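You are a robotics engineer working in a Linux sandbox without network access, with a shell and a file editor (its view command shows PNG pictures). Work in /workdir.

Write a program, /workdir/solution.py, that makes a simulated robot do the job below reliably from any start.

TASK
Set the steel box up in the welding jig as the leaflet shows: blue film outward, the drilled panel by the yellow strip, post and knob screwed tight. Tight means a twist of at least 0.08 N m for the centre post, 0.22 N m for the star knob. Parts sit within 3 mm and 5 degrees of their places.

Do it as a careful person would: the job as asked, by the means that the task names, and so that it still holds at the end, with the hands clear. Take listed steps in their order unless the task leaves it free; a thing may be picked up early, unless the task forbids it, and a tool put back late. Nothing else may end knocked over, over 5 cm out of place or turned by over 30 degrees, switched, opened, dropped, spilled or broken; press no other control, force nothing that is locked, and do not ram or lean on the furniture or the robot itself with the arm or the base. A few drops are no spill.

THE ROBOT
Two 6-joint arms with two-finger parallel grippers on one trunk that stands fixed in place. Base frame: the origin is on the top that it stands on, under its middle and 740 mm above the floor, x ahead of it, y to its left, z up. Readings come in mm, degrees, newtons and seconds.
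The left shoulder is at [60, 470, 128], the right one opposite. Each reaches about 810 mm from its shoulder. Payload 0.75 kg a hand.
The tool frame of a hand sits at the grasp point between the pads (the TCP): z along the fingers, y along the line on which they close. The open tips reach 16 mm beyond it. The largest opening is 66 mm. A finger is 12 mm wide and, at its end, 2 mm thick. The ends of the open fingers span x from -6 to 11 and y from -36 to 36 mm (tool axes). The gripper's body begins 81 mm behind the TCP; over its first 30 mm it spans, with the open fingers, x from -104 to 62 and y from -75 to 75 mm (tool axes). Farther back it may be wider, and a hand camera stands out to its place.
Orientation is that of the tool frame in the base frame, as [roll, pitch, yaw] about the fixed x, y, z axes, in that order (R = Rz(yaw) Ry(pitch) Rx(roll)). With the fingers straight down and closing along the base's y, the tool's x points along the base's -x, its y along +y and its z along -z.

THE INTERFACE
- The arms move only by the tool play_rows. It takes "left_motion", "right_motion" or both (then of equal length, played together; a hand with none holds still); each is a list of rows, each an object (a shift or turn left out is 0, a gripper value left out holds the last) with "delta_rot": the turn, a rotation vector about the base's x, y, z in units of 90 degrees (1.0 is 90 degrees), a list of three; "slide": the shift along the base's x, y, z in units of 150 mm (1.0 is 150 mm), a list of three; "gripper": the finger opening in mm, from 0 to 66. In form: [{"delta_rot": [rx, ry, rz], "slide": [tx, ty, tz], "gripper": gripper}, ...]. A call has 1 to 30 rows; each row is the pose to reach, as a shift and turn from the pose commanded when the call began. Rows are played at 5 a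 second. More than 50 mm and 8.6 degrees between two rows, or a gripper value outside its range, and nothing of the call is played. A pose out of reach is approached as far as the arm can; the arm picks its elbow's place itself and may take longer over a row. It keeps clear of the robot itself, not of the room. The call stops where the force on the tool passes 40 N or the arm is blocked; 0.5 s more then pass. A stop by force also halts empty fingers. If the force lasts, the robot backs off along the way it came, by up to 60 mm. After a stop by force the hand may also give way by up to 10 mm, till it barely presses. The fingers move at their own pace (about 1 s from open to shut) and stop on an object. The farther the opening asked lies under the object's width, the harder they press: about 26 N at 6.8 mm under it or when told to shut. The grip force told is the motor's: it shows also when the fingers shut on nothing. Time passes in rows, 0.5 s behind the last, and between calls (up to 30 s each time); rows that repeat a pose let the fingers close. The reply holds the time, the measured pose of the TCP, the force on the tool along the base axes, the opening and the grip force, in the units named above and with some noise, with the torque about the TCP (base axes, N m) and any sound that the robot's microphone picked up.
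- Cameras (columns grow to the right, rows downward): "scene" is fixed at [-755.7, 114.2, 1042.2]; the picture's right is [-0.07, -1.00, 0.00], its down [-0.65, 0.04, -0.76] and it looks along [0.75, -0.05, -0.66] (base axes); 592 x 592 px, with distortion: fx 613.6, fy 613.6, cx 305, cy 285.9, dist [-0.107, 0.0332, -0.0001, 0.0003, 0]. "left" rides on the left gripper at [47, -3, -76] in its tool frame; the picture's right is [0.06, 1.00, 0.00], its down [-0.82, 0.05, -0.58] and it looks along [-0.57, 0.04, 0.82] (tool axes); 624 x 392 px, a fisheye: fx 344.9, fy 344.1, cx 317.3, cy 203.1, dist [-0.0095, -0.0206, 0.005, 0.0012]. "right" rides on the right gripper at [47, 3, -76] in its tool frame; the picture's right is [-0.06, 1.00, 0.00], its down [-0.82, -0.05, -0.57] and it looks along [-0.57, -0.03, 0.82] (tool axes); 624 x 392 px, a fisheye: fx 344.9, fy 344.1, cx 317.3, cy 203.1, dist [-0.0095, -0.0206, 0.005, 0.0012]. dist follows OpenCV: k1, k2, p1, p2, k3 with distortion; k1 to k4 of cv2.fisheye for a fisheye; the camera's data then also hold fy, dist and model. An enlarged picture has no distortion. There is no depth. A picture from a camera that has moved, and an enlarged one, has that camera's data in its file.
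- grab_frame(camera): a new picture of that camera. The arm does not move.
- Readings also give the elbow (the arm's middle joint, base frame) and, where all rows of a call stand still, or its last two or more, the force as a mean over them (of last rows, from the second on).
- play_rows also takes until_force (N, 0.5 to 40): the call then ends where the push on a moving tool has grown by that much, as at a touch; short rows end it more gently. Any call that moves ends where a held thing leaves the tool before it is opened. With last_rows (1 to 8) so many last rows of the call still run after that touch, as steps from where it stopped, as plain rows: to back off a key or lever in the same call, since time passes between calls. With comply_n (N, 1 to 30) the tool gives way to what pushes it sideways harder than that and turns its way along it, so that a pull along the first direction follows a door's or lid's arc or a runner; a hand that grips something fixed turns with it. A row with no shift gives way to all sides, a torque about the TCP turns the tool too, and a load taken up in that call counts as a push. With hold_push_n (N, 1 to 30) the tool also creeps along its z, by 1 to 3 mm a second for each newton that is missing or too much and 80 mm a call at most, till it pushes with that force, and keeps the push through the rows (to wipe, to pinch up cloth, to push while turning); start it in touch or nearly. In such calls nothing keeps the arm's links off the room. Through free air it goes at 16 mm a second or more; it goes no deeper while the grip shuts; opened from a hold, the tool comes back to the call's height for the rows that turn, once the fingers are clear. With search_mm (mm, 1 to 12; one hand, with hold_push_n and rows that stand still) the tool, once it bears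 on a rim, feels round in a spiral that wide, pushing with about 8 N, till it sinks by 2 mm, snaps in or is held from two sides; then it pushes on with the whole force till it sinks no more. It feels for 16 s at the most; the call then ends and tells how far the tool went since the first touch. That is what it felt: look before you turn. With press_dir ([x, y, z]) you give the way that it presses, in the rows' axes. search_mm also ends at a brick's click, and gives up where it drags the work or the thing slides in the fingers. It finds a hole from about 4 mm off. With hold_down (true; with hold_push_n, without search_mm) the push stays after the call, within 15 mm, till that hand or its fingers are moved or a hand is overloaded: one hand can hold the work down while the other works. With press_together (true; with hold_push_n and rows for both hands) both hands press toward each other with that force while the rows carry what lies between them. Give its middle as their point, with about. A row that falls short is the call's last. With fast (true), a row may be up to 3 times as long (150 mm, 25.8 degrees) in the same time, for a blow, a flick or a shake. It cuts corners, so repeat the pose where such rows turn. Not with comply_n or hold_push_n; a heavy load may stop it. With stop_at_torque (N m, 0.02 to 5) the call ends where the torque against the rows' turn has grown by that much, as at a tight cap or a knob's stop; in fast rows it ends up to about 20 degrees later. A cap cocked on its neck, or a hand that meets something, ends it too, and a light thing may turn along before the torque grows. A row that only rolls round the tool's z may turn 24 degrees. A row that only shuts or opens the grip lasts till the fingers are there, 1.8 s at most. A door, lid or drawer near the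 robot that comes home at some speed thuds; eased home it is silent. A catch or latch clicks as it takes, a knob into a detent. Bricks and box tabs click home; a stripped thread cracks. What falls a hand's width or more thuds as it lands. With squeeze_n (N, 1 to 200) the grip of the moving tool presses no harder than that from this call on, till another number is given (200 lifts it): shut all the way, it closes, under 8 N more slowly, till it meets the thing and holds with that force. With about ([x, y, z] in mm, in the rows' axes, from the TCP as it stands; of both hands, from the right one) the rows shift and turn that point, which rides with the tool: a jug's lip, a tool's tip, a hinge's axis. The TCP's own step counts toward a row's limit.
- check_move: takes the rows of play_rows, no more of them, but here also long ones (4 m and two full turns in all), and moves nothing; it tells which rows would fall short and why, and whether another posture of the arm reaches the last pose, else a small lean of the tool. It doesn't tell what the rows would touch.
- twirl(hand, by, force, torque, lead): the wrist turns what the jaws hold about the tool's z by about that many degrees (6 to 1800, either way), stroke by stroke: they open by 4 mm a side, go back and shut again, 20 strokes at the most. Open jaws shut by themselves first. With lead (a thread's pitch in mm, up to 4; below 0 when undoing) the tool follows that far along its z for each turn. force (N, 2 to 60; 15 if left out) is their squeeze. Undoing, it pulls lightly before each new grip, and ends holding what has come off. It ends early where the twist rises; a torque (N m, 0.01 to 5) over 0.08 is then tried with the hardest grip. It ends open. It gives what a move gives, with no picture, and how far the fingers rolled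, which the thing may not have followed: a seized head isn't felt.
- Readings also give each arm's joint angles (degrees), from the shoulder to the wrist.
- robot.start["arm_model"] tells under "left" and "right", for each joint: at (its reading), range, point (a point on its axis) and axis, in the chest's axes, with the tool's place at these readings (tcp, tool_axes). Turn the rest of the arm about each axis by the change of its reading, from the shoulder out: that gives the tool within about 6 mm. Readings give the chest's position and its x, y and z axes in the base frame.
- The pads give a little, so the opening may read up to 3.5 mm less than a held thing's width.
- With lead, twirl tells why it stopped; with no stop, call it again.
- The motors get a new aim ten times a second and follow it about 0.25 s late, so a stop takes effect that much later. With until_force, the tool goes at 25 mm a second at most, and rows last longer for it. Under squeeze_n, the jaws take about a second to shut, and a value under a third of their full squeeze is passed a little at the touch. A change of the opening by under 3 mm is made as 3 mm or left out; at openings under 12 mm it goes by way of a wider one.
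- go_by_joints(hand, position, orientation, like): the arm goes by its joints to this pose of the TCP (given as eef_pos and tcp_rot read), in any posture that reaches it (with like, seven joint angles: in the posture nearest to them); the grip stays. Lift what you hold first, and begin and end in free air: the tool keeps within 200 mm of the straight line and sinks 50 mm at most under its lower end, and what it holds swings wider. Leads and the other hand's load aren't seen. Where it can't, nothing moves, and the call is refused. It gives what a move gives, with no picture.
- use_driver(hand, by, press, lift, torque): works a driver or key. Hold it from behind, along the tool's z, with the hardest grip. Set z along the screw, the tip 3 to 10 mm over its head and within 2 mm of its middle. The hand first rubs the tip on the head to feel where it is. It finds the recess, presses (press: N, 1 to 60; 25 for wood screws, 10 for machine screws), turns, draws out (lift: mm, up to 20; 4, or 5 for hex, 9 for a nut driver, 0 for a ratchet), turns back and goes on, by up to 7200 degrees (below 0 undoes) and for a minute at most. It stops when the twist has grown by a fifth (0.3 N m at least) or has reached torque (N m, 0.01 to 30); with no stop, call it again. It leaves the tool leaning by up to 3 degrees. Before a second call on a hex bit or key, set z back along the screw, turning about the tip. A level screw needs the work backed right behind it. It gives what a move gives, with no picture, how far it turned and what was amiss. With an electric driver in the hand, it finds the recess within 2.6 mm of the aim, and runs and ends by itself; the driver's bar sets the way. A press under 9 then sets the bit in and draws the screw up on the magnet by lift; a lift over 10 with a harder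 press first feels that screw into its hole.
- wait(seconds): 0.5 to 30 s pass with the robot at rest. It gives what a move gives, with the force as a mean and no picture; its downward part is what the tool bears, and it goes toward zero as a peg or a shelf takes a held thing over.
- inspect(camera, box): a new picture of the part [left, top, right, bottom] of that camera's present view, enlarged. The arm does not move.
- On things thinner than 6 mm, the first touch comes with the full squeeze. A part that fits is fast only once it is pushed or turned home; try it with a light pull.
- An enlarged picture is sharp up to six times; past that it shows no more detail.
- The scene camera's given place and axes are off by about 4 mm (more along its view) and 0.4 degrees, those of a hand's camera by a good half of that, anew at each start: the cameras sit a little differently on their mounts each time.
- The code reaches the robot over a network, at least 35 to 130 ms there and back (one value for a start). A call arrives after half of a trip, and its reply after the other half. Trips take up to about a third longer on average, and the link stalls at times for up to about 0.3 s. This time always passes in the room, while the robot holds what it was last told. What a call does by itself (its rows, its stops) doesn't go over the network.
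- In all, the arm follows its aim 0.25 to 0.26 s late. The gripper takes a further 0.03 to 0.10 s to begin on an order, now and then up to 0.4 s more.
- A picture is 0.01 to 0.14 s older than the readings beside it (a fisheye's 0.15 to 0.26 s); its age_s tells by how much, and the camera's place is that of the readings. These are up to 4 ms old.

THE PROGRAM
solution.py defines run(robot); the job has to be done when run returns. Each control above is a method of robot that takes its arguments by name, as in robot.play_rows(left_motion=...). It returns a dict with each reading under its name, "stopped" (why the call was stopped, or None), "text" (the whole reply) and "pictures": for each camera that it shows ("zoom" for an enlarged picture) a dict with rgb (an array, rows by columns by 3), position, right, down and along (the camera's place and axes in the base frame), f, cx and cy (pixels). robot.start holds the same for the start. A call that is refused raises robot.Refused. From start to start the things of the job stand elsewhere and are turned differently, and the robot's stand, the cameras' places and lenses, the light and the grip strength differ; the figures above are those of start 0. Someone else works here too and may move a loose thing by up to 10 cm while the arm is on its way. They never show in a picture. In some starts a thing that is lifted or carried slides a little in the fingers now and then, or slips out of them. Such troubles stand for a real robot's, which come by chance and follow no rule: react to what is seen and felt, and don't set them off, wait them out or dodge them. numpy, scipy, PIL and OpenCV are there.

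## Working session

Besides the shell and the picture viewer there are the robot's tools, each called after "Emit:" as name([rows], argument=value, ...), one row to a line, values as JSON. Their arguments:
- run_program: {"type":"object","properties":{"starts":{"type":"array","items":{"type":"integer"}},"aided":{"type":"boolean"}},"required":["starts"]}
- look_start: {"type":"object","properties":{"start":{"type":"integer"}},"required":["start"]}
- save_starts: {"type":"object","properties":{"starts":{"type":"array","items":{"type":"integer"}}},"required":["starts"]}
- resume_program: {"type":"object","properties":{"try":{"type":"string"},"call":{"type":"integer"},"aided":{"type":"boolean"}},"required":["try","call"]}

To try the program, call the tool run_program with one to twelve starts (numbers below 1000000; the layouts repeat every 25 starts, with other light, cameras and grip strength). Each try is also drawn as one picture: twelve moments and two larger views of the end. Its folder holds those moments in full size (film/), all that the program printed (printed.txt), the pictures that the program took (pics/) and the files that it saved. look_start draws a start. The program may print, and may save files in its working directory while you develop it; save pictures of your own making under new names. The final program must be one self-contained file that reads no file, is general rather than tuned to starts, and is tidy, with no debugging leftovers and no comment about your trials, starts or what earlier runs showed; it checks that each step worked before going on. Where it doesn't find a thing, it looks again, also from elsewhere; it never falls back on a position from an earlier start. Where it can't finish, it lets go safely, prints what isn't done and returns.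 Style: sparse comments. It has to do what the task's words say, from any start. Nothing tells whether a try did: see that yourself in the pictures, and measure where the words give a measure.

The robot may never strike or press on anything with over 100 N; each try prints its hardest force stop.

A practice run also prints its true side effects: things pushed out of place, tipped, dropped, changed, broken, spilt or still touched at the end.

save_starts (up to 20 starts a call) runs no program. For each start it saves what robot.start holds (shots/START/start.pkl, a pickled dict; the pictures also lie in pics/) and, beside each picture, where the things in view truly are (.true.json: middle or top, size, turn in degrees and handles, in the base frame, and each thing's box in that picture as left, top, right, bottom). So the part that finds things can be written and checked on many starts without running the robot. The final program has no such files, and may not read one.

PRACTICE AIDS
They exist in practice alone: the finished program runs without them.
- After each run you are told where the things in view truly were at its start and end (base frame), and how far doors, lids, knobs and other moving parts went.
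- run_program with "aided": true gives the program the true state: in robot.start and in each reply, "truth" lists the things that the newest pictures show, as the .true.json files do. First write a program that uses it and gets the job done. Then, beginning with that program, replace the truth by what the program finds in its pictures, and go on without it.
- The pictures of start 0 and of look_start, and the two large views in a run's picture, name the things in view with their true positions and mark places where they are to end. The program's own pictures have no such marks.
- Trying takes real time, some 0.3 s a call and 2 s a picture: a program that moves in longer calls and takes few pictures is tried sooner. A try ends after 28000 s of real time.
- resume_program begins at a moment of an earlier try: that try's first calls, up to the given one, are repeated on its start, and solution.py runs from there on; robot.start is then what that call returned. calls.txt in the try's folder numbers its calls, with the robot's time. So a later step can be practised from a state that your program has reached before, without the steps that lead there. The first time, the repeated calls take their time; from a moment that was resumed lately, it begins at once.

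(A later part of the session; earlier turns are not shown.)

View /tmp/a.png

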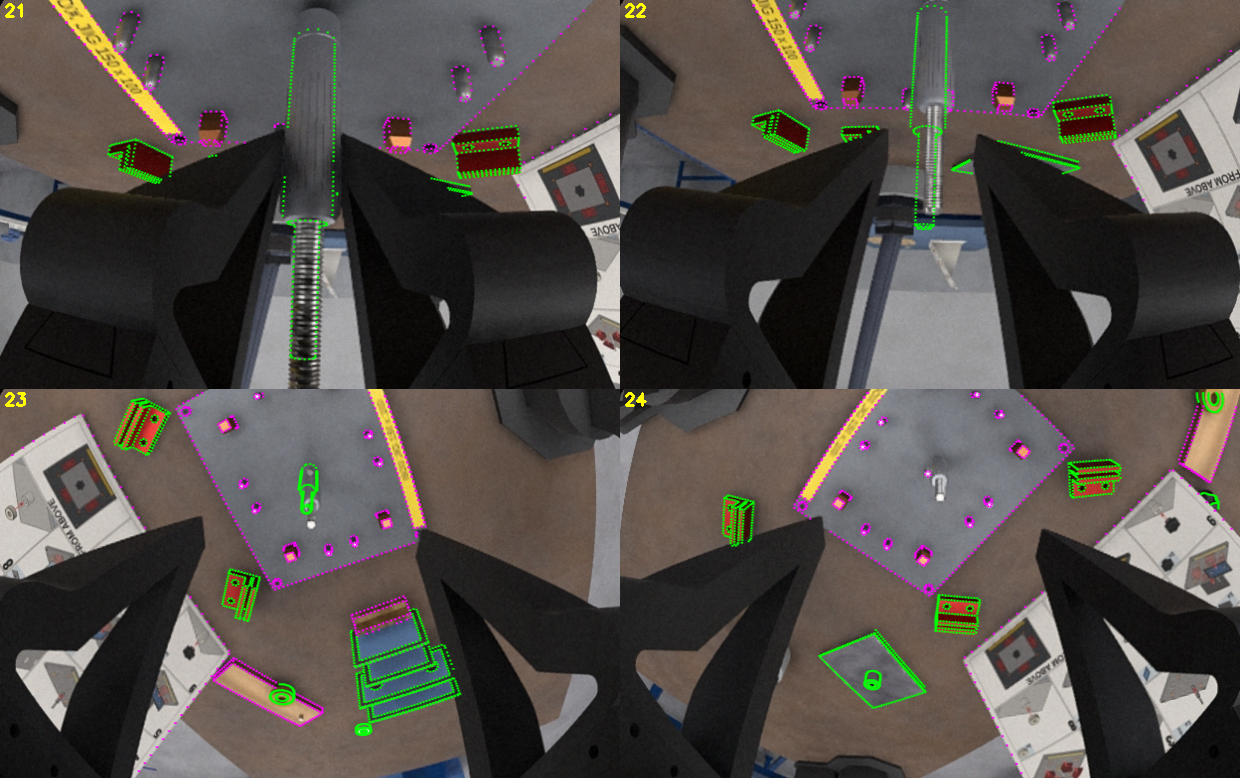

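```bash
cd /workdir; wc -l src/*.py; cp -r src backups/09; cat src/k_eyes.py
```

```text
   195 src/a_geom.py
    45 src/b_kin.py
   124 src/c_shape.py
   138 src/d_parts.py
   106 src/d_things.py
   169 src/e_fit.py
    85 src/f_calib.py
   231 src/g_arm.py
   289 src/h_find.py
   201 src/i_world.py
   169 src/j_plan.py
   267 src/k_eyes.py
   216 src/l_hands.py
   201 src/m_job.py
    77 src/z_dev.py
  2513 total


def aimed(point, distance, R, given):
    """The tool's pose with these axes at which a point shows clear of the fingers."""
    sight = R @ rot(Y * -15) @ Z
    return pose(point - distance * sight - R @ given[:3, 3], R)


class Scout:
    """Moves the arm about and keeps the knowledge of the table up to date."""

    HIGH = 305.0
    TOUR = ((5, 400), (0, 600), (-22, 600), (-45, 470), (-72, 580), (-68, 380), (-95, 520), (-92, 270))

    def __init__(self, robot):
        self.robot = robot
        self.arm = Arm(robot, "left")
        self.world = World(self.arm)
        self.views = []
        self.held, self.G = None, None

    def balls(self, opening=None):
        balls = hand_points(max(self.arm.opening, opening or 0))
        if self.held:
            balls = np.vstack([balls, with_radius(apply(inv(self.G), self.held.skin), 0)])
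        return balls

    def go(self, T, grip=None, beyond=()):
        """Go to a pose by a free way; False if there is none, or the robot would not go on beyond it."""
        arm = self.arm
        way = route(arm, self.world.obstacles(self.held), arm.q, arm.joints(T), self.balls(grip))
        say('no way' if way is None else 'go %d' % len(way))  #dev
        if way is None or not arm.allows(way + [arm.joints(U) for U in beyond]):
            return False
        arm.sweep(way, grip)
        return True

    def screens(self, *skip):
        if self.held:
            self.held.T = self.arm.T @ inv(self.G)
        return self.world.screens(*skip)

    def park_other_arm(self):
        other = Arm(self.robot, "right")
        if abs(other.q[0]) > 20:
            w = (other.read[:3, 3] - other.shoulder) * (1, 1, 0)
            q = backward(shifted(other.read, unit(w) * min(0, 380 - norm(w)) + Z * (330 - other.read[2, 3])),
                         other.shoulder)
            other.sweep([q, q * (0, 1, 1, 1, 1, 0)])

    def overhead(self, point, yaw, tilt=0.0, toward=0.0):
        """The pose above everything from which a point of the table shows; None where the arm cannot take it."""
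        arm = self.arm
        R = downward(yaw, tilt, toward)
        T = aimed(point, 0, R, arm.lens.given)
        sight = R @ rot(Y * -15) @ Z
        T = shifted(T, sight * (self.HIGH - T[2, 3]) / sight[2])
        if slack(arm.model.joints(T, 0)) > 3 and self.world.obstacles().around(T, self.balls()) > 20:
            return T
        return None

    def view_from_above(self, point, turn=0):
        bearing = heading(point - self.arm.shoulder)
        for tilt in (0, 10, 20, 30, 40):
            for side in (0, -30, -60, 180) if tilt else (0,):
                T = self.overhead(point, bearing + turn + side % -180, tilt, bearing + side)
                if T is not None and self.go(T, 66):
                    self.views = self.views[-19:] + [self.arm.look()]
                    return self.views[-1:]
        return []

    def tour(self, turn=0):
        views = []
        for bearing, distance in self.TOUR:
            views += self.view_from_above(self.arm.shoulder * (1, 1, 0) + rz(bearing) @ X * distance, turn)
        return views

    def fit_stack(self, view, base, start, sigma, reaches):
        """Fit the jig or the rack, together with the parts in it."""
        return refine([view], self.world.group(base), start, sigma, reaches, self.screens(*self.world.stack(base)))

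    def get_bearings(self):
        """Find the jig, and learn from sights of it how the hand and its camera truly stand."""
        arm, jig = self.arm, self.world.jig
        self.park_other_arm()
        arm.fix_aim()
        arm.look()
        arm.sweep([arm.joints(raised(arm.T, self.HIGH, arm.shoulder))], 66)
        self.scene = View(self.robot.grab_frame(camera="scene")["pictures"]["scene"])
        seen = find_jig(self.scene, jig.shape).T
        jig.T = arm.model.origin = levelled(seen, FEET)
        out = heading(jig.centre - arm.shoulder)
        for yaw, tilt, toward in ((0, 0, 0), (80, 0, 0), (160, 15, 0), (90, 20, 90), (0, 20, -60),
                                  (-80, 15, 0), (-160, 0, 0), (-90, 20, -90), (0, 20, 0)):
            T = self.overhead(jig.T[:3, 3], out + yaw, tilt, out + toward)
            if T is None or not self.go(T):
                continue
            if not arm.model.mount.any():
                arm.grip(35)
                close = arm.look(apply(arm.T, Z * TIPS), 40)
                tips = find_fingertips(close, arm.opening)
                arm.model.mount -= deviation(tips.T, close.tool)[:3] * (tips.share > 0.8)
                arm.grip(66)
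            self.views.append(arm.look())
            self.learn(self.views[-1], 60 if len(arm.model.sights) < 3 else 24)
        if len(arm.model.sights) < 4 or not arm.model.mount.any():
            raise Trouble("the hand's camera does not show the jig and the fingers well enough")
        for view in self.tour():
            self.learn(view, 24)
        for view in self.views:
            view.tool = arm.model.tool(view.q, 0)
            view.T = view.tool @ arm.model.camera(view.given)
        self.scene_fix = jig.T @ inv(seen)
        self.scene.T = self.scene_fix @ self.scene.T
        self.world.trunk.T = pose((jig.T - seen)[:3, 3] * (1, 1, 0))

    def learn(self, view, reach):
        """Fit the bare jig to a picture in which it may lie so many pixels off, and correct the arm's model by it."""
        jig, tries = self.world.jig, []
        for yaw in np.arange(-(reach // 20), reach // 20 + 1) * 2.0:
            T = turned(jig.T, rz(yaw))
            score, start, end = best_shift(view, jig.shape, T, reach, self.screens(jig), 2.7)
            tries.append((score, swing(view, T, start, end)))
        fit = best(self.fit_stack(view, jig, T, LOOSE, (6, 6, 4, 3, 2)) for _, T in sorted(tries, key=lambda t: -t[0])[:2])
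        say('learn', round(fit.share, 2), fit.count)  #dev
        if fit.share > 0.66 and fit.count > 150:
            self.arm.model.learn(view.q, 0, view, fit)
            jig.T = self.arm.model.jig()

    def take_stock(self, views):
        """Find in these pictures whatever has no known place."""
        w = self.world
        if w.leaflet.T is None:
            w.leaflet.T = levelled(find_leaflet(views, w.leaflet.shape, w.jig.centre).T)
        if w.rack.T is None:
            w.rack.T = find_rack(views, w)
        panels = [p for p in w.panels if p.T is None]
        if panels and w.rack.T is not None:
            if any(p.last is not None for p in panels):
                self.follow_rack(clearest(views, w.rack, w.rack.T, [], 3))
            sort_panels(views, panels, w)
        for group in ([w.board], w.blocks, [w.post], [w.ring], [w.cover], [w.washer], [w.knob]):
            lost = [t for t in group if t.T is None]
            if lost == [w.post] and w.board.T is not None:
                w.post.T = find_on_peg(views, w.post, w)
                lost = lost * (w.post.T is None)
            if lost:
                for thing, T in zip(lost, find_things(views, lost[0], w, len(lost))):
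                    thing.T = T
                    say('found', thing)  #dev
        w.ground += [t.centre[:2] for t in w.known()]

    def views_round(self, point):
        return [view for turn in (0, 80, -80) for view in self.view_from_above(point * (1, 1, 0), turn)]

    def seek(self, part):
        """Look for a part round its last place, then everywhere."""
        if part.last is not None:
            self.take_stock(self.views_round(part.last[:3, 3]))
        for turn in (0, 70):
            if part.T is None:
                self.take_stock(self.tour(turn) + self.view_from_above(self.world.jig.centre, turn))
        if part.T is None:
            raise Trouble("the %s is not to be found" % part.name)

    def look_closely(self, part, turn):
        """Review a part from as near as the arm and its neighbours allow."""
        arm, bearing = self.arm, heading(part.centre - self.arm.shoulder)
        for distance, tilt, yaw in itertools.product((160, 220), (0, 15, 30, 45), (turn, 0)):
            T = aimed(part.centre, distance, downward(bearing + yaw, tilt, bearing), arm.lens.given)
            if slack(arm.model.joints(T, 0)) > 2 and self.world.obstacles().around(T, self.balls(66)) > 20 and self.go(T, 66):
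                self.review(arm.look(), part)
                return

    def follow_rack(self, views, reach=110, yaws=range(-30, 31, 3)):
        """Find the rack again near its last place; False if it does not show there."""
        w = self.world
        others = self.screens(*w.stack(w.rack))
        fit = best(self.fit_stack(view, w.rack, T, (5, 5, 1, 0.2, 0.2, 3), (8, 6, 4, 3, 2)) for view in views
                   for T in [w.rack.T] + [T for _, T in search(view, w.group(w.rack), w.rack.T, reach, yaws, others)[:2]])
        say('rack', round(fit.share, 2), fit.count, deviation(fit.T, w.rack.T))  #dev
        if fit.share > 0.55:
            w.move(w.rack, fit.T)
        return fit.share > 0.55

    def review(self, view, part):
        """Bring a part and its neighbours up to date from a close picture; False if the part is not there."""
        w = self.world
        if part.base is w.rack and not self.follow_rack([view], 10, (0,)):
            self.follow_rack(self.views_round(w.rack.centre))
            return False
        gone = []
        for thing in [part] + w.known(part, w.trunk, w.jig, w.rack):
            others = self.screens(thing)
            visible = shown(view, thing, thing.T, others)[1]
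            if thing is not part and (thing.base or norm(thing.centre - part.centre) > thing.radius + 150 or visible < 0.3):
                continue
            if thing in w.panels:
                fit = refine([view], thing.shape, thing.T, (1.5, 0.7, 0.1, 1, 0.05, 0.7), (6, 4, 3, 2), others)
            else:
                levels = w.levels(thing.centre, thing)
                if thing in w.parts and abs(thing.askew(thing.T)) > 3:
                    fit = polish_propped(view, thing, thing.T, others, levels)
                else:
                    shift = to_ground(view, thing, thing.T, levels)
                    fit = polish(view, thing, shifted(thing.T, shift * (abs(shift[2]) < 4)), others)
                    fit = grounded(view, thing, fit, levels)
                if thing is part and (fit.share < 0.85 or part in (w.ring, w.washer, w.knob)):
                    fresh = fit_anew(view, part, levels, others)
                    fit = fresh if fresh.score > fit.score + 0.08 * fit.count else fit
            say('review', thing, round(fit.share, 2), fit.count, deviation(fit.T, thing.T))  #dev
            if fit.share > 0.62 and (thing is part or gap(fit.T, thing.T)[0] < 20):
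                thing.T = fit.T if thing in w.parts else levelled(fit.T, fit.T[2, 3])
            elif thing is part or thing is not w.leaflet and fit.share < 0.25 and visible > 0.45:
                gone.append(thing)
        for thing in gone:
            w.lose(thing)
        if gone and part not in w.panels:
            self.take_stock([view])
        return part not in gone

    def anchor(self, view, base):
        """Refit the jig or the rack to a picture, which takes up what the arm's model misses in this posture."""
        start = self.arm.model.jig() if base is self.world.jig else base.T
        fit = self.fit_stack(view, base, start, (0.7, 0.7, 0.7, 0.1, 0.1, 0.2), (5, 4, 3, 2))
        say('anchor', round(fit.share, 2), fit.count, deviation(fit.T, start))  #dev
        if fit.share > 0.6 and fit.count > 80 and gap(fit.T, start)[0] < 3.5:
            self.world.move(base, fit.T)

    def from_afar(self):
        """An enlarged picture of the jig from the fixed camera, if it shows enough of it."""
        jig = self.world.jig
        c = self.scene.project(jig.centre + Z * 45)
        half = 150 * self.scene.f[0] / norm(jig.centre - self.scene.T[:3, 3])
        c = np.clip(c, half, vec(self.scene.w, self.scene.h) - half - 1)
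        box = [int(v) for v in (*(c - half), *(c + half))]
        view = View(self.robot.inspect(camera="scene", box=box)["pictures"]["zoom"])
        view.T = self.scene_fix @ view.T
        view.screens = [(make_hand(self.arm.opening), self.arm.T)]
        fit = self.fit_stack(view, jig, jig.T, (3, 3, 3, 0.2, 0.2, 0.2), (8, 6, 4, 3, 2))
        view.T = jig.T @ inv(fit.T) @ view.T
        keep(view, 'afar')  #dev
        say('afar', round(fit.share, 2), fit.count, deviation(fit.T, jig.T))  #dev
        return [view] if fit.share > 0.5 else []

    def fit_in_hand(self, views):
        """Measure how the part sits in the fingers; False if it does not show there."""
        part, tool = self.held, self.arm.T
        others = self.screens(part)

        def fitted(x, z, turn, reaches, freedom=1.0, roll=0.0):
            T = tool @ pose((x, 0, z + 8), rot(Y * turn + X * roll)) @ pose(Z * -8) @ inv(self.G)
            return refine(views, part.shape, T, (3 * freedom, 0.6, 3 * freedom, 1.5, 4 * freedom, 1.5), reaches, others, tool)

        # A panel shows the hand's camera little more than its edge, too little to tell a slide by.
        edge_on = part in self.world.panels and len(views) == 1
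        rolls = (0, -0.8, 0.8, -1.6, 1.6) if part is self.world.post else (0,)
        fit = best(fitted(0, 0, 0, (5, 4, 3, 2), 0.06 if len(views) == 1 else 1.0, roll) for roll in rolls)
        for tries in (((0, 0, 0),), itertools.product((0, -4, 4), (0, 5), (0, -7, 7, -18, 18))):
            if fit.share < 0.88 and not edge_on:
                slid = best(fitted(*t, (16, 11, 7, 4, 3, 2)) for t in tries)
                fit = slid if slid.score > fit.score + 0.15 * slid.count and slid.count > 0.9 * fit.count else fit
        say('in hand', part.name, round(fit.share, 2), fit.count, deviation(fit.T @ self.G, tool))  #dev
        shows = fit.share > (0.4 if part is self.world.post else 0.55)
        if shows:
            self.G = inv(fit.T) @ tool
        return shows
```

```bash
cd /workdir; cat src/h_find.py; cat src/m_job.py
```

```text
COLOURS = {
    "yellow": lambda l, r, b: (l > 0.35) & (r < 0.03) & (b < -0.42),
    "red": lambda l, r, b: r > 0.5,
    "ochre": lambda l, r, b: (l > -0.5) & (l < 0.6) & (r > 0.01) & (r < 0.3) & (b < -0.32),
    "tan": lambda l, r, b: (l > 0.15) & (r > -0.04) & (r < 0.15) & (b < -0.08) & (b > -0.32),
    "blue": lambda l, r, b: (r < -0.25) & (b > 0.26),
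    "white": lambda l, r, b: (l > 0.42) & (r < -0.07) & (b > 0.03),
    "black": lambda l, r, b: (l < 0.2) & (r < -0.06) & (r > -0.25) & (b > 0.05),
    "grey": lambda l, r, b: (r < -0.07) & (r > -0.22) & (b > 0.07),
}
LEVEL = (20, 20, 2, 0.3, 0.3, 10)
LOOSE = (10, 10, 10, 3, 3, 3)


def blobs(view, colour, level, least, others=()):
    """Patches of a colour that cover at least so many mm2, as their points on a level; largest first."""
    eye = view.T[:3, 3]
    mask = COLOURS[colour](*view.tint) & view.free
    P = view.on_plane(np.argwhere(mask)[:, ::-1], level)
    mask[mask] = (np.abs(P).max(1) < 900) & ~screened(P, eye, others, 3)
    _, labels, stats, _ = cv2.connectedComponentsWithStats(mask.astype(np.uint8))
    found = []
    for k in np.flatnonzero(stats[1:, 4] >= 12) + 1:
        P = view.on_plane(np.argwhere(labels == k)[:, ::-1], level)
        area = float((np.linalg.norm(eye - P, axis=1) ** 3).sum() / (eye[2] - level) / view.f[0] ** 2)
        if area > least:
            found.append((area, P))
    return sorted(found, key=lambda f: -f[0])


def long_axis(P):
    return np.linalg.eigh(np.cov(P[:, :2].T))[1][:, 1]


def find_jig(view, jig):
    """The jig in a picture from afar, by its yellow strip."""
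    tries = []
    for _, P in blobs(view, "yellow", FEET + PLATE, 300)[:3]:
        for flip in (0, 180):
            R = rz(heading(long_axis(P)) + flip)
            for along in (-60, 0, 60):
                T = pose(P.mean(0) + R @ vec(along, 96, -PLATE), R)
                tries += search(view, jig, T, 35, (-4, -2, 0, 2, 4))[:1]
    tries.sort(key=lambda t: -t[0])
    return best(refine([view], jig, T, (20, 20, 6, 0.4, 0.4, 5), (4, 3, 2)) for _, T in tries[:4])


def find_fingertips(view, opening):
    """How far the fingertips lie from where the camera's given place puts them."""
    tips = make_fingertips(opening)
    view.free[:] = True
    fits = []
    for depth in (-6, -2, 2, 6):
        T = view.tool @ pose(Z * depth)
        _, start, end = best_shift(view, tips, T, view.f[0] / 10, blur=2.7)
        T = pose(swing(view, T, start, end)[:3, 3], T[:3, :3])
        fits.append(refine([view], tips, T, (5, 5, 5, 0.01, 0.01, 0.01), (6, 4, 3, 2)))
    return best(fits)


def find_leaflet(views, leaflet, centre):
    """The leaflet's stand, as a white slope above the table that faces the work."""
    x, s = (a.ravel() for a in np.meshgrid(np.linspace(-200, 200, 9), (0.04, 0.3, 0.6, 0.95)))
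    face = np.stack([x, 150 * s - 97, 260 * s + 2], 1)
    beside = np.vstack([face[:9] * (1, 1, 0) - Y * 15, face[[0, 8, 9, 17]] * (1.15, 1, 1)])
    maps = []
    for view in views:
        l, r, b = view.tint
        white = np.where(view.free, ((l > 0.3) & (r < -0.05) & (b > 0.02)) - 0.5, 0).astype(np.float32)
        white[[0, -1]] = white[:, [0, -1]] = 0
        maps.append(cv2.GaussianBlur(white, (0, 0), 2))

    def scores(tries):
        c, s = np.cos(np.radians(tries[:, 2:])), np.sin(np.radians(tries[:, 2:]))
        x, y, z = np.vstack([face, beside]).T
        P = np.stack([tries[:, :1] + c * x - s * y, tries[:, 1:2] + s * x + c * y, 0 * c + z], -1)
        white = sum(sample(m, view.project(P)) for m, view in zip(maps, views))
        return white[:, :len(face)].mean(1) - white[:, len(face):].mean(1) + 0.5 * white[:, :9].mean(1)

    tries = np.array([(*(centre + rz(a) @ X * r)[:2], a - 90 + turn) for r in range(220, 520, 20)
                      for a in range(-180, 180, 4) for turn in range(-30, 31, 10)])
    for size in (12, 6, 3):
        top = tries[np.argsort(-scores(tries))[:6]]
        steps = np.stack(np.meshgrid(*[np.arange(-2, 3)] * 3), -1).reshape(-1, 3) * (size, size, size / 4)
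        tries = (top[:, None] + steps).reshape(-1, 3)
    x, y, yaw = tries[scores(tries).argmax()]
    return refine(views, leaflet, pose((x, y, 0), rz(yaw)), (10, 10, 1, 0.2, 0.2, 3), (6, 4, 3))


def shown(view, thing, T, others):
    """The pixels of a thing's skin that nothing else hides, and their share of the whole."""
    P = apply(T, thing.skin)
    uv = view.project(P)
    keep = view.inside(uv, 2) & ((P - view.T[:3, 3]) @ view.T[:3, 2] > 5)
    uv = uv[keep].round().astype(int)
    uv = uv[view.free[uv[:, 1], uv[:, 0]] & ~screened(P[keep], view.T[:3, 3], others, -1)]
    return uv, len(uv) / len(P)


def coloured(view, thing, T, others):
    """How much of a thing's place in the picture has its colour."""
    centre = apply(T, thing.middle)
    uv, _ = shown(view, thing, pose(centre, 0.85 * np.eye(3)) @ pose(-centre) @ T, others)
    return float(COLOURS[thing.colour](*view.tint[:, uv[:, 1], uv[:, 0]]).mean()) if len(uv) else 0.0


def polish(view, thing, T, others, sigma=None):
    """Fit a thing that lies about as supposed."""
    scale = view.f[0] / norm(T[:3, 3] - view.T[:3, 3])
    reaches = (12, 8, 5, 3, 2) if scale > 2.5 else (6, 4, 3, 2) if scale > 1.2 else (3, 3, 2)
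    sigma = sigma or (8, 8, 1.5 if thing.radius > 30 or scale > 1.9 else 0.12, 0.3, 0.3, 9)
    return refine([view], thing.shape, T, sigma, reaches, others, pose(apply(T, thing.middle)))


def to_ground(view, thing, T, levels):
    """The shift along the line of sight that puts a thing on the nearest level."""
    ray, low = apply(T, thing.middle) - view.T[:3, 3], thing.lowest(T)
    return ray * min((level - low for level in levels), key=abs) / min(ray[2], -1)


def grounded(view, thing, fit, levels):
    """One picture tells the distance of a small thing badly; what it lies on tells it better."""
    shift = to_ground(view, thing, fit.T, levels)
    if thing.radius < 30:
        fit.score -= fit.count * min(0.5, (shift[2] / 20) ** 2)
        fit.T = shifted(fit.T, 0.75 * shift * (abs(shift[2]) < 10))
    return fit


def polish_propped(view, thing, T, others, levels):
    """Fit a thing that may be tilted."""
    fit = resting = polish(view, thing, T, others, (8, 8, 5, 9, 9, 9))
    for _ in range(2):
        T = shifted(resting.T, to_ground(view, thing, resting.T, levels))
        resting = polish(view, thing, T, others, (8, 8, 0.2, 4, 4, 4))
    fit = resting if resting.score > fit.score - 0.12 * fit.count else fit
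    # A slight tilt of a small thing is more often a trick of the picture, the more so where its side is dark.
    if thing.radius < 30 and abs(thing.askew(fit.T)) < (24 if thing.colour == "black" else 12):
        righting = rot(unit(np.cross(fit.T[:3, 2], Z)) * thing.askew(fit.T))
        fit = polish(view, thing, turned(fit.T, righting, apply(fit.T, thing.middle)), others)
    return grounded(view, thing, fit, levels)


def fit_at(view, thing, spot, reach, levels, others):
    """The best fit of a thing that lies in any of its ways near the line of sight to a spot."""
    eye = view.T[:3, 3]
    fits = []
    for R, period in thing.rests:
        tries = []
        for level in levels:
            height = apply(thing.lying(R, spot, level), thing.middle)[2]
            centre = eye + (spot - eye) * (height - eye[2]) / (spot[2] - eye[2])
            yaws = np.arange(0, period, min(12, 280 / thing.radius))
            tries += search(view, thing.shape, thing.lying(R, centre, level), reach, yaws, others, centre)[:2]
        fits += [grounded(view, thing, polish(view, thing, T, others), levels) for _, T in tries]
        if best(fits).share > 0.88 and len(fits) <= 2 * len(levels) and thing.radius > 30:
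            break
    large = thing.radius * view.f[0] / norm(spot - eye) > 25

    def try_propped(starts):
        fit = best(fits)
        for T in starts:
            propped = polish_propped(view, thing, T, others, levels)
            if propped.score > fit.score + 0.15 * fit.count and (thing.radius > 30 or propped.share > fit.share + 0.06):
                fits.append(propped)

    if isinstance(thing, Part) and 0.3 < best(fits).share < (0.88 if large else 0.6):
        tilts = [0 * Z] + [rz(a) @ X * 330 / thing.radius for a in range(0, 360, 60)]
        try_propped([shifted(turned(start.T, rot(tilt), apply(start.T, thing.middle)), unit(eye - spot) * 4)
                     for start in sorted(fits, key=lambda f: -f.score)[:2] for tilt in tilts])
    if isinstance(thing, Part) and large and thing.radius < 70 and 0.3 < best(fits).share < 0.8:
        try_propped(tumbled(view, thing, apply(best(fits).T, thing.middle), max(levels), others))
    return best(fits)


def fit_anew(view, thing, levels, others):
    """The best fit of a thing where it is supposed to be, or at a patch of its colour beside that place."""
    spots = [P.mean(0) for _, P in blobs(view, thing.colour, thing.centre[2], 0.3 * thing.radius ** 2, others)]
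    beside = [spot for spot in spots if 5 < norm(spot - thing.centre) < 2 * thing.radius][:1]
    return best([fit_at(view, thing, thing.centre, 8, levels, others)]
                + [fit_at(view, thing, spot, 0.3 * thing.radius, levels, others) for spot in beside])


def tumbled(view, thing, spot, level, others):
    """The likeliest poses of a part that may have fallen any way up."""
    eye, tries = view.T[:3, 3], []
    for tilt in range(0, 181, 20):
        for spin in np.arange(0, thing.period, 20 / max(0.01, math.sin(math.radians(tilt)))):
            R = rot(X * tilt) @ rz(spin)
            height = apply(thing.lying(R, spot, level), thing.middle)[2]
            centre = eye + (spot - eye) * (height - eye[2]) / (spot[2] - eye[2])
            tries += search(view, thing.shape, thing.lying(R, centre, level), 12, range(0, 360, 15), others, centre)[:1]
    return [T for _, T in sorted(tries, key=lambda t: -t[0])[:12]]


def find_things(views, thing, world, count=1):
    """Poses of things of one kind, from patches of their colour that nothing known explains."""
    others = world.screens(thing)
    masks = world.screens(thing, world.board)
    size = np.prod(np.sort(np.ptp(thing.skin, axis=0))[1:])
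    patches = []
    tops = [0.0] + [top for _, top in world.tops(thing)] * (thing.last is not None)
    for view, top in itertools.product(views, tops):
        for area, P in blobs(view, thing.colour, top + thing.middle[2], 0.15 * size, masks):
            spot = P.mean(0)
            T = thing.lying(thing.rests[0][0], spot, top)
            if area < 3.5 * size and spot[0] > -170 and norm(spot[:2] - world.arm.shoulder[:2]) < 880 and top in [0] + world.levels(spot, thing):
                whole = shown(view, thing, T, others)[1] * min(1.0, area / size + 0.4)
                patches.append((whole ** 3 / norm(spot - view.T[:3, 3]), view, spot))
    found, tried = [], []
    twins = [t.centre for t in world.known(thing) if t.name == thing.name]
    for _, view, spot in sorted(patches, key=lambda p: -p[0])[:12 * count]:
        taken = [apply(f.T, thing.middle) for f in found if f.share > 0.8]
        if sum(norm(spot - s) < 25 for s in tried) < 2 and all(norm((spot - s)[:2]) > thing.radius for s in taken):
            tried.append(spot)
            fit = fit_at(view, thing, spot, 0.3 * thing.radius, world.levels(spot, thing), others)
            fit.share *= min(1.0, 0.4 + shown(view, thing, fit.T, others)[1])
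            new = all(norm(apply(fit.T, thing.middle) - centre) > 0.5 * thing.radius for centre in twins)
            if new and fit.share > 0.55 and coloured(view, thing, fit.T, others) > 0.4:
                found.append(fit)
            if sum(f.share > 0.8 for f in found) == count:
                break
    poses = []
    for fit in sorted(found, key=lambda f: -f.share):
        if all(norm(apply(fit.T, thing.middle) - apply(T, thing.middle)) > thing.radius for T in poses):
            poses.append(fit.T)
    return poses[:count]


def clearest(views, thing, T, others, count):
    """The pictures that show a thing best."""
    ranks = [shown(v, thing, T, others)[1] ** 3 / norm(apply(T, thing.middle) - v.T[:3, 3]) for v in views]
    return [views[k] for k in np.argsort(ranks)[::-1][:count] if ranks[k] > 1e-4]


def find_on_peg(views, post, world):
    others, options = world.screens(post), []
    for side in (-75, 75):
        T = pose(apply(world.board.T, (side, 0, 12)))
        fits = [polish(view, post, U, others) for view in clearest(views, post, T, others, 3)
                for _, U in search(view, post.shape, T, 6, others=others)]
        options += [(np.mean([f.share for f in fits]), best(fits))] if fits else []
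    fit = max(options, key=lambda o: o[0], default=(0, best([])))[1]
    return fit.T if fit.share > 0.55 else None


def levelled(T, height=0.0):
    return pose((*T[:2, 3], height), rz(heading(T[:3, 0])))


def find_rack(views, world):
    """The rack, by the blue panels that stand in it."""
    others = world.screens(world.rack, *world.panels)
    row = make_rack()
    for x in RACK_SLOTS:
        row.boxes.append((vec(x - 1, -50, 10), vec(x + 1, 50, 80)))
        for side in (1, -1):
            for z, face in ((80, Z), (72.5, X * side)):
                row.line((x + side, -42, z), (x + side, 42, z), face)
    patches, fits = [], []
    for view in views:
        found = [P for area, P in blobs(view, "blue", 50, 500, others)
                 if area < 40000 and norm(P.mean(0) - world.arm.shoulder) < 700]
        groups = [np.vstack([Q for Q in found if norm(Q.mean(0) - P.mean(0)) < 170]) for P in found]
        patches += [(view, max(groups, key=len))] if groups else []
    for view, P in sorted(patches, key=lambda p: -len(p[1]))[:3]:
        for _, T in search(view, row, pose(P.mean(0) * (1, 1, 0)), 50, range(0, 180, 4), others)[:2]:
            fits += [refine([view], row, T @ pose(X * step), (8, 8, 0.1, 0.02, 0.02, 4), (4, 3, 2), others)
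                     for step in (-46, 0, 46)]
    return levelled(best(fits).T) if best(fits).share > 0.5 else None


def sort_panels(views, panels, world):
    """Which panel stands in which slot of the rack, and which way its film faces."""
    slots = [world.rack.T @ slot for slot in world.free_slots()]
    scores = np.zeros((len(slots), len(panels), 2))
    for i, slot in enumerate(slots):
        others = world.screens(*panels) + [(world.short[0].shape, T) for T in slots if T is not slot]
        for view in clearest(views, world.plain, slot, others, 5):
            for j, k in np.ndindex(len(panels), 2):
                T = slot @ pose(R=rz(180 * k))
                fit = refine([view], panels[j].shape, T, (2, 2, 1, 0.3, 0.3, 0.5), (3, 2), others)
                facing = unit(view.T[:3, 3] - T[:3, 3]) @ T[:3, 1]
                scores[i, j, k] += max(fit.score, -100) + 600 * facing * (coloured(view, panels[j], T, others) - 0.2)
    for i, j in zip(*linear_sum_assignment(-scores.max(2))):
        if scores[i, j].max() > 100:
            panels[j].T, panels[j].base = slots[i] @ pose(R=rz(180 * scores[i, j].argmax())), world.rack


def spun(height, step=15):
    return [pose(Z * height, rz(a)) for a in range(0, 360, step)]


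def block_pose(side):
    """Side 0 faces away from the yellow strip, side 2 lies along it."""
    R = rz(90 * side)
    return pose(R @ vec(0, PINS[1 - side % 2] - 9.55, PLATE), R)


def panel_pose(side):
    return block_pose(side) @ pose((0, -11.5, 5))


Thread = collections.namedtuple("Thread", "level turns torque hold width")


class Job(Handler):
    """The steps of the leaflet."""

    def locate(self, part, place):
        """Look at a part that should sit at a place in the jig; its pose in the jig, or None if it does not show."""
        w = self.world
        for turn in (None, 60, -60):
            for view in [self.arm.look()] if turn is None else self.view_from_above(apply(w.jig.T, place[:3, 3]), turn):
                part.T, part.base = w.jig.T @ place, None
                self.anchor(view, w.jig)
                views = [view] + (self.from_afar() if part.radius > 60 else [])
                T, others = w.jig.T @ place, self.screens(part)
                if part is w.knob:
                    T = max(search(view, part.shape, T, 0.5, range(0, 60, 5), others), key=lambda f: f[0], default=(0, T))[1]

                def fitted(rise, sigma):
                    start = shifted(T, Z * rise)
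                    return refine(views, part.shape, start, sigma, (6, 4, 3, 2), others, pose(apply(start, part.middle)))

                fit = fitted(0, (0.4, 0.4, 0.3, 0.2, 0.2, 5 if part is w.knob else 0.4))
                loose = best(fitted(rise, (1.5, 1.5, 3, 1.5, 1.5, 3)) for rise in (0, 4, -3))
                say('check', part.name, fit.share, fit.count, deviation(fit.T, T), 'loose', loose.share, loose.count, deviation(loose.T, T))  #dev
                fit = loose if loose.score > fit.score + 0.15 * loose.count else fit
                # A block the wrong way round still matches along its slot.
                if fit.share > (0.78 if part in w.blocks else 0.6) and fit.count > 25:
                    part.T = fit.T
                    return inv(w.jig.T) @ fit.T
        w.lose(part)
        return None

    def seated(self, part, seat):
        """The pose of a seat in which a part is seen to have come to rest, or None."""
        jig = self.world.jig
        if part.T is None and part.last is None:
            return None
        near = inv(jig.T) @ (part.last if part.T is None else part.T)
        place = min(seat.poses, key=lambda P: sum(gap(P, near)))
        if norm((place - near)[:2, 3]) > 12:
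            return None
        T = self.locate(part, place)
        # One picture tells the height of a slender part poorly.
        panel = part in self.world.panels
        weights = vec(1, 1, 0.5 if panel or part.period < 180 else 1)
        if T is None or norm(apply(T - place, part.middle) * weights) > 2.8 or angle(T[:3, 2], Z) > (2.2 if panel else 4):
            say('TROUBLE not in place', part.name, loud=True)  #dev
            return None
        part.T, part.base = jig.T @ levelled(T, place[2, 3]), jig
        return place

    def convey(self, part, seat):
        """Bring a part to its seat or, if it cannot get there as it lies, to a place where it can be taken anew."""
        stopovers = functools.partial(self.planner.stopovers, part, seat)
        if not self.held:
            self.misses = 0
            self.take(part, lambda: itertools.chain([seat], stopovers(part.rest + (not part.relaid))))
        first = [s for s in (seat, self.bound_for) if self.misses < 3]
        target, k = self.destination(itertools.chain(first, stopovers()))
        self.insert(target, k)
        self.release()
        part.base, part.relaid = None if target is seat else target.base, target is not seat

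    def mount(self, parts, seat):
        """Get like parts into the poses of a seat."""
        waiting = list(parts)
        self.planner.shunned = []
        TAG[0] = parts[0].name  #dev
        for _ in range(9 + 3 * len(parts)):
            part = waiting[0]
            try:
                self.convey(part, seat)
            except Trouble as mishap:
                say('TROUBLE', mishap, loud=True)  #dev
                self.misses += 1
                self.recover()
                if self.held:
                    continue
                waiting.append(waiting.pop(0))
            place = self.seated(part, seat)
            if place is not None:
                say('MOUNTED', part.name)  #dev
                waiting.remove(part)
                if not waiting:
                    return
                seat.poses = [P for P in seat.poses if P is not place]
            elif part.T is None and part.last is not None:
                self.take_stock(self.views_round(part.last[:3, 3]))
        raise Trouble("the %s cannot be brought to its place" % waiting[0].name)

    def wrench(self, most):
        """Turn on in small steps till the wrist bears the most torque, or for as far as the fingers may slip."""
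        arm, twists, end = self.arm, [0.0, 0.0], self.arm.rolled + 41
        while arm.rolled < end and len(twists) < 14 and np.mean(twists[-2:]) < most:
            arm.roll(arm.rolled + (3 if max(twists) > 0.29 else 6))
            twists.append(arm.mean_twist(2))
            say('wrench', arm.q[5], twists[-1], arm.opening, truth(self, self.TT))  #dev
        return float(max(np.mean(twists[-2:]), np.mean(twists[-5:])))

    def screw(self, part, thread):
        """Turn a part down its thread; the twist that the wrist bore at the end."""
        arm, jig = self.arm, self.world.jig
        axis = vec(*-arm.model.x[24:26], 0)
        TAG[0] = 'screw'; self.TT = part  #dev

        def over(rise, roll):
            T = pose(apply(jig.T, Z * (thread.level + thread.hold + rise)), downward(0))
            return T @ pose(R=rz(roll - arm.joints(T)[5])) @ pose(-axis)

        # The fingers meet the knob between its lobes.
        roll = -168 + (heading(over(0, -168)[:3, 1]) - heading(part.T[:3, 1])) % 60
        if not self.go(over(50, roll), thread.width + 24, [over(0, roll)]):
            raise Trouble("there is no way to the %s" % part.name)
        arm.settle(over(25, roll), axis, (0.8, 0.8, 1.5, 1, 1, 2))
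        left, twist = 360 * thread.turns, 0.0
        for _ in range(2 * round(thread.turns) + 3):
            arm.settle(over(0, roll), axis, (0.45, 0.45, 1, 0.6, 0.6, 3))
            if arm.grip(0) < thread.width / 2:
                raise Trouble("the %s is not on its thread" % part.name)
            free = left < 5 or arm.roll(min(125, roll + left), stop_at_torque=0.06 + thread.torque / 2)
            say('rolled', free, arm.q[5], arm.twist, arm.opening, arm.miss(over(0, arm.q[5]), axis), truth(self, part))  #dev
            if not free or roll + left <= 125:
                twist = self.wrench(thread.torque + 0.14)
            left -= arm.q[5] - roll
            arm.grip(thread.width + 14)
            say('opened', left, twist, truth(self, part))  #dev
            if twist > thread.torque + 0.14 or left < 0 and twist > 1.5 * thread.torque:
                break
            roll = -168 + (arm.q[5] + 168) % 60
            arm.roll(roll)
        arm.line(over(50, arm.q[5]), 9)
        arm.fix_aim()
        return twist

    def fasten(self, part, seat, thread):
        """Set a part on its thread and screw it tight."""
        jig, twist = self.world.jig, 0.0
        self.mount([part], seat)
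        for _ in range(3):
            try:
                twist = self.screw(part, thread)
            except Trouble as mishap:
                say('TROUBLE', mishap, loud=True)  #dev
                self.recover()
            T = self.locate(part, pose(Z * thread.level))
            if T is None:
                self.mount([part], seat)
                continue
            part.T, part.base = jig.T @ levelled(T, thread.level), jig
            if T[2, 3] < thread.level + 2.5 and twist > thread.torque + 0.02:
                say('TIGHT', part.name, twist, loud=True)  #dev
                return
        raise Trouble("the %s cannot be screwed tight" % part.name)

    def assemble(self):
        w = self.world
        jig = w.jig
        TAG[0] = 'calib'  #dev
        self.get_bearings()
        self.take_stock(self.views)
        say('lost', [p.name for p in w.parts if p.T is None])  #dev
        self.fasten(w.post, Seat(jig, spun(PLATE + 4), (7,)), Thread(PLATE, turns=3, torque=0.08, hold=60, width=16))
        self.mount([w.ring], Seat(jig, spun(PLATE), (117, 72)))
        blocks = sorted(w.blocks, key=lambda b: 999 if b.T is None else heading(b.centre - self.arm.shoulder))
        self.mount(blocks, Seat(jig, [block_pose(side) for side in range(4)], (16,)))
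        self.mount([w.drilled], Seat(jig, [panel_pose(2)], (23,)))
        self.mount([w.plain], Seat(jig, [panel_pose(0)], (23,)))
        self.mount(w.short, Seat(jig, [panel_pose(1), panel_pose(3)], (23,), hover=92, bulge=3.5))
        self.mount([w.cover], Seat(jig, spun(PLATE + 67, 180), (42, 8)))
        self.mount([w.washer], Seat(jig, spun(PLATE + 97), (20,)))
        self.fasten(w.knob, Seat(jig, spun(PLATE + 114), (4,), steepest=3),
                    Thread(PLATE + 107, turns=6.25, torque=0.22, hold=29, width=40))


def run(robot):
    job = Job(robot)
    try:
        job.assemble()
        say('DONE', loud=True)  #dev
    except Trouble as trouble:
        print("Not finished:", trouble)
    except Exception: traceback.print_exc(file=sys.stdout)  #dev
    job.withdraw()
    dump()  #dev
```

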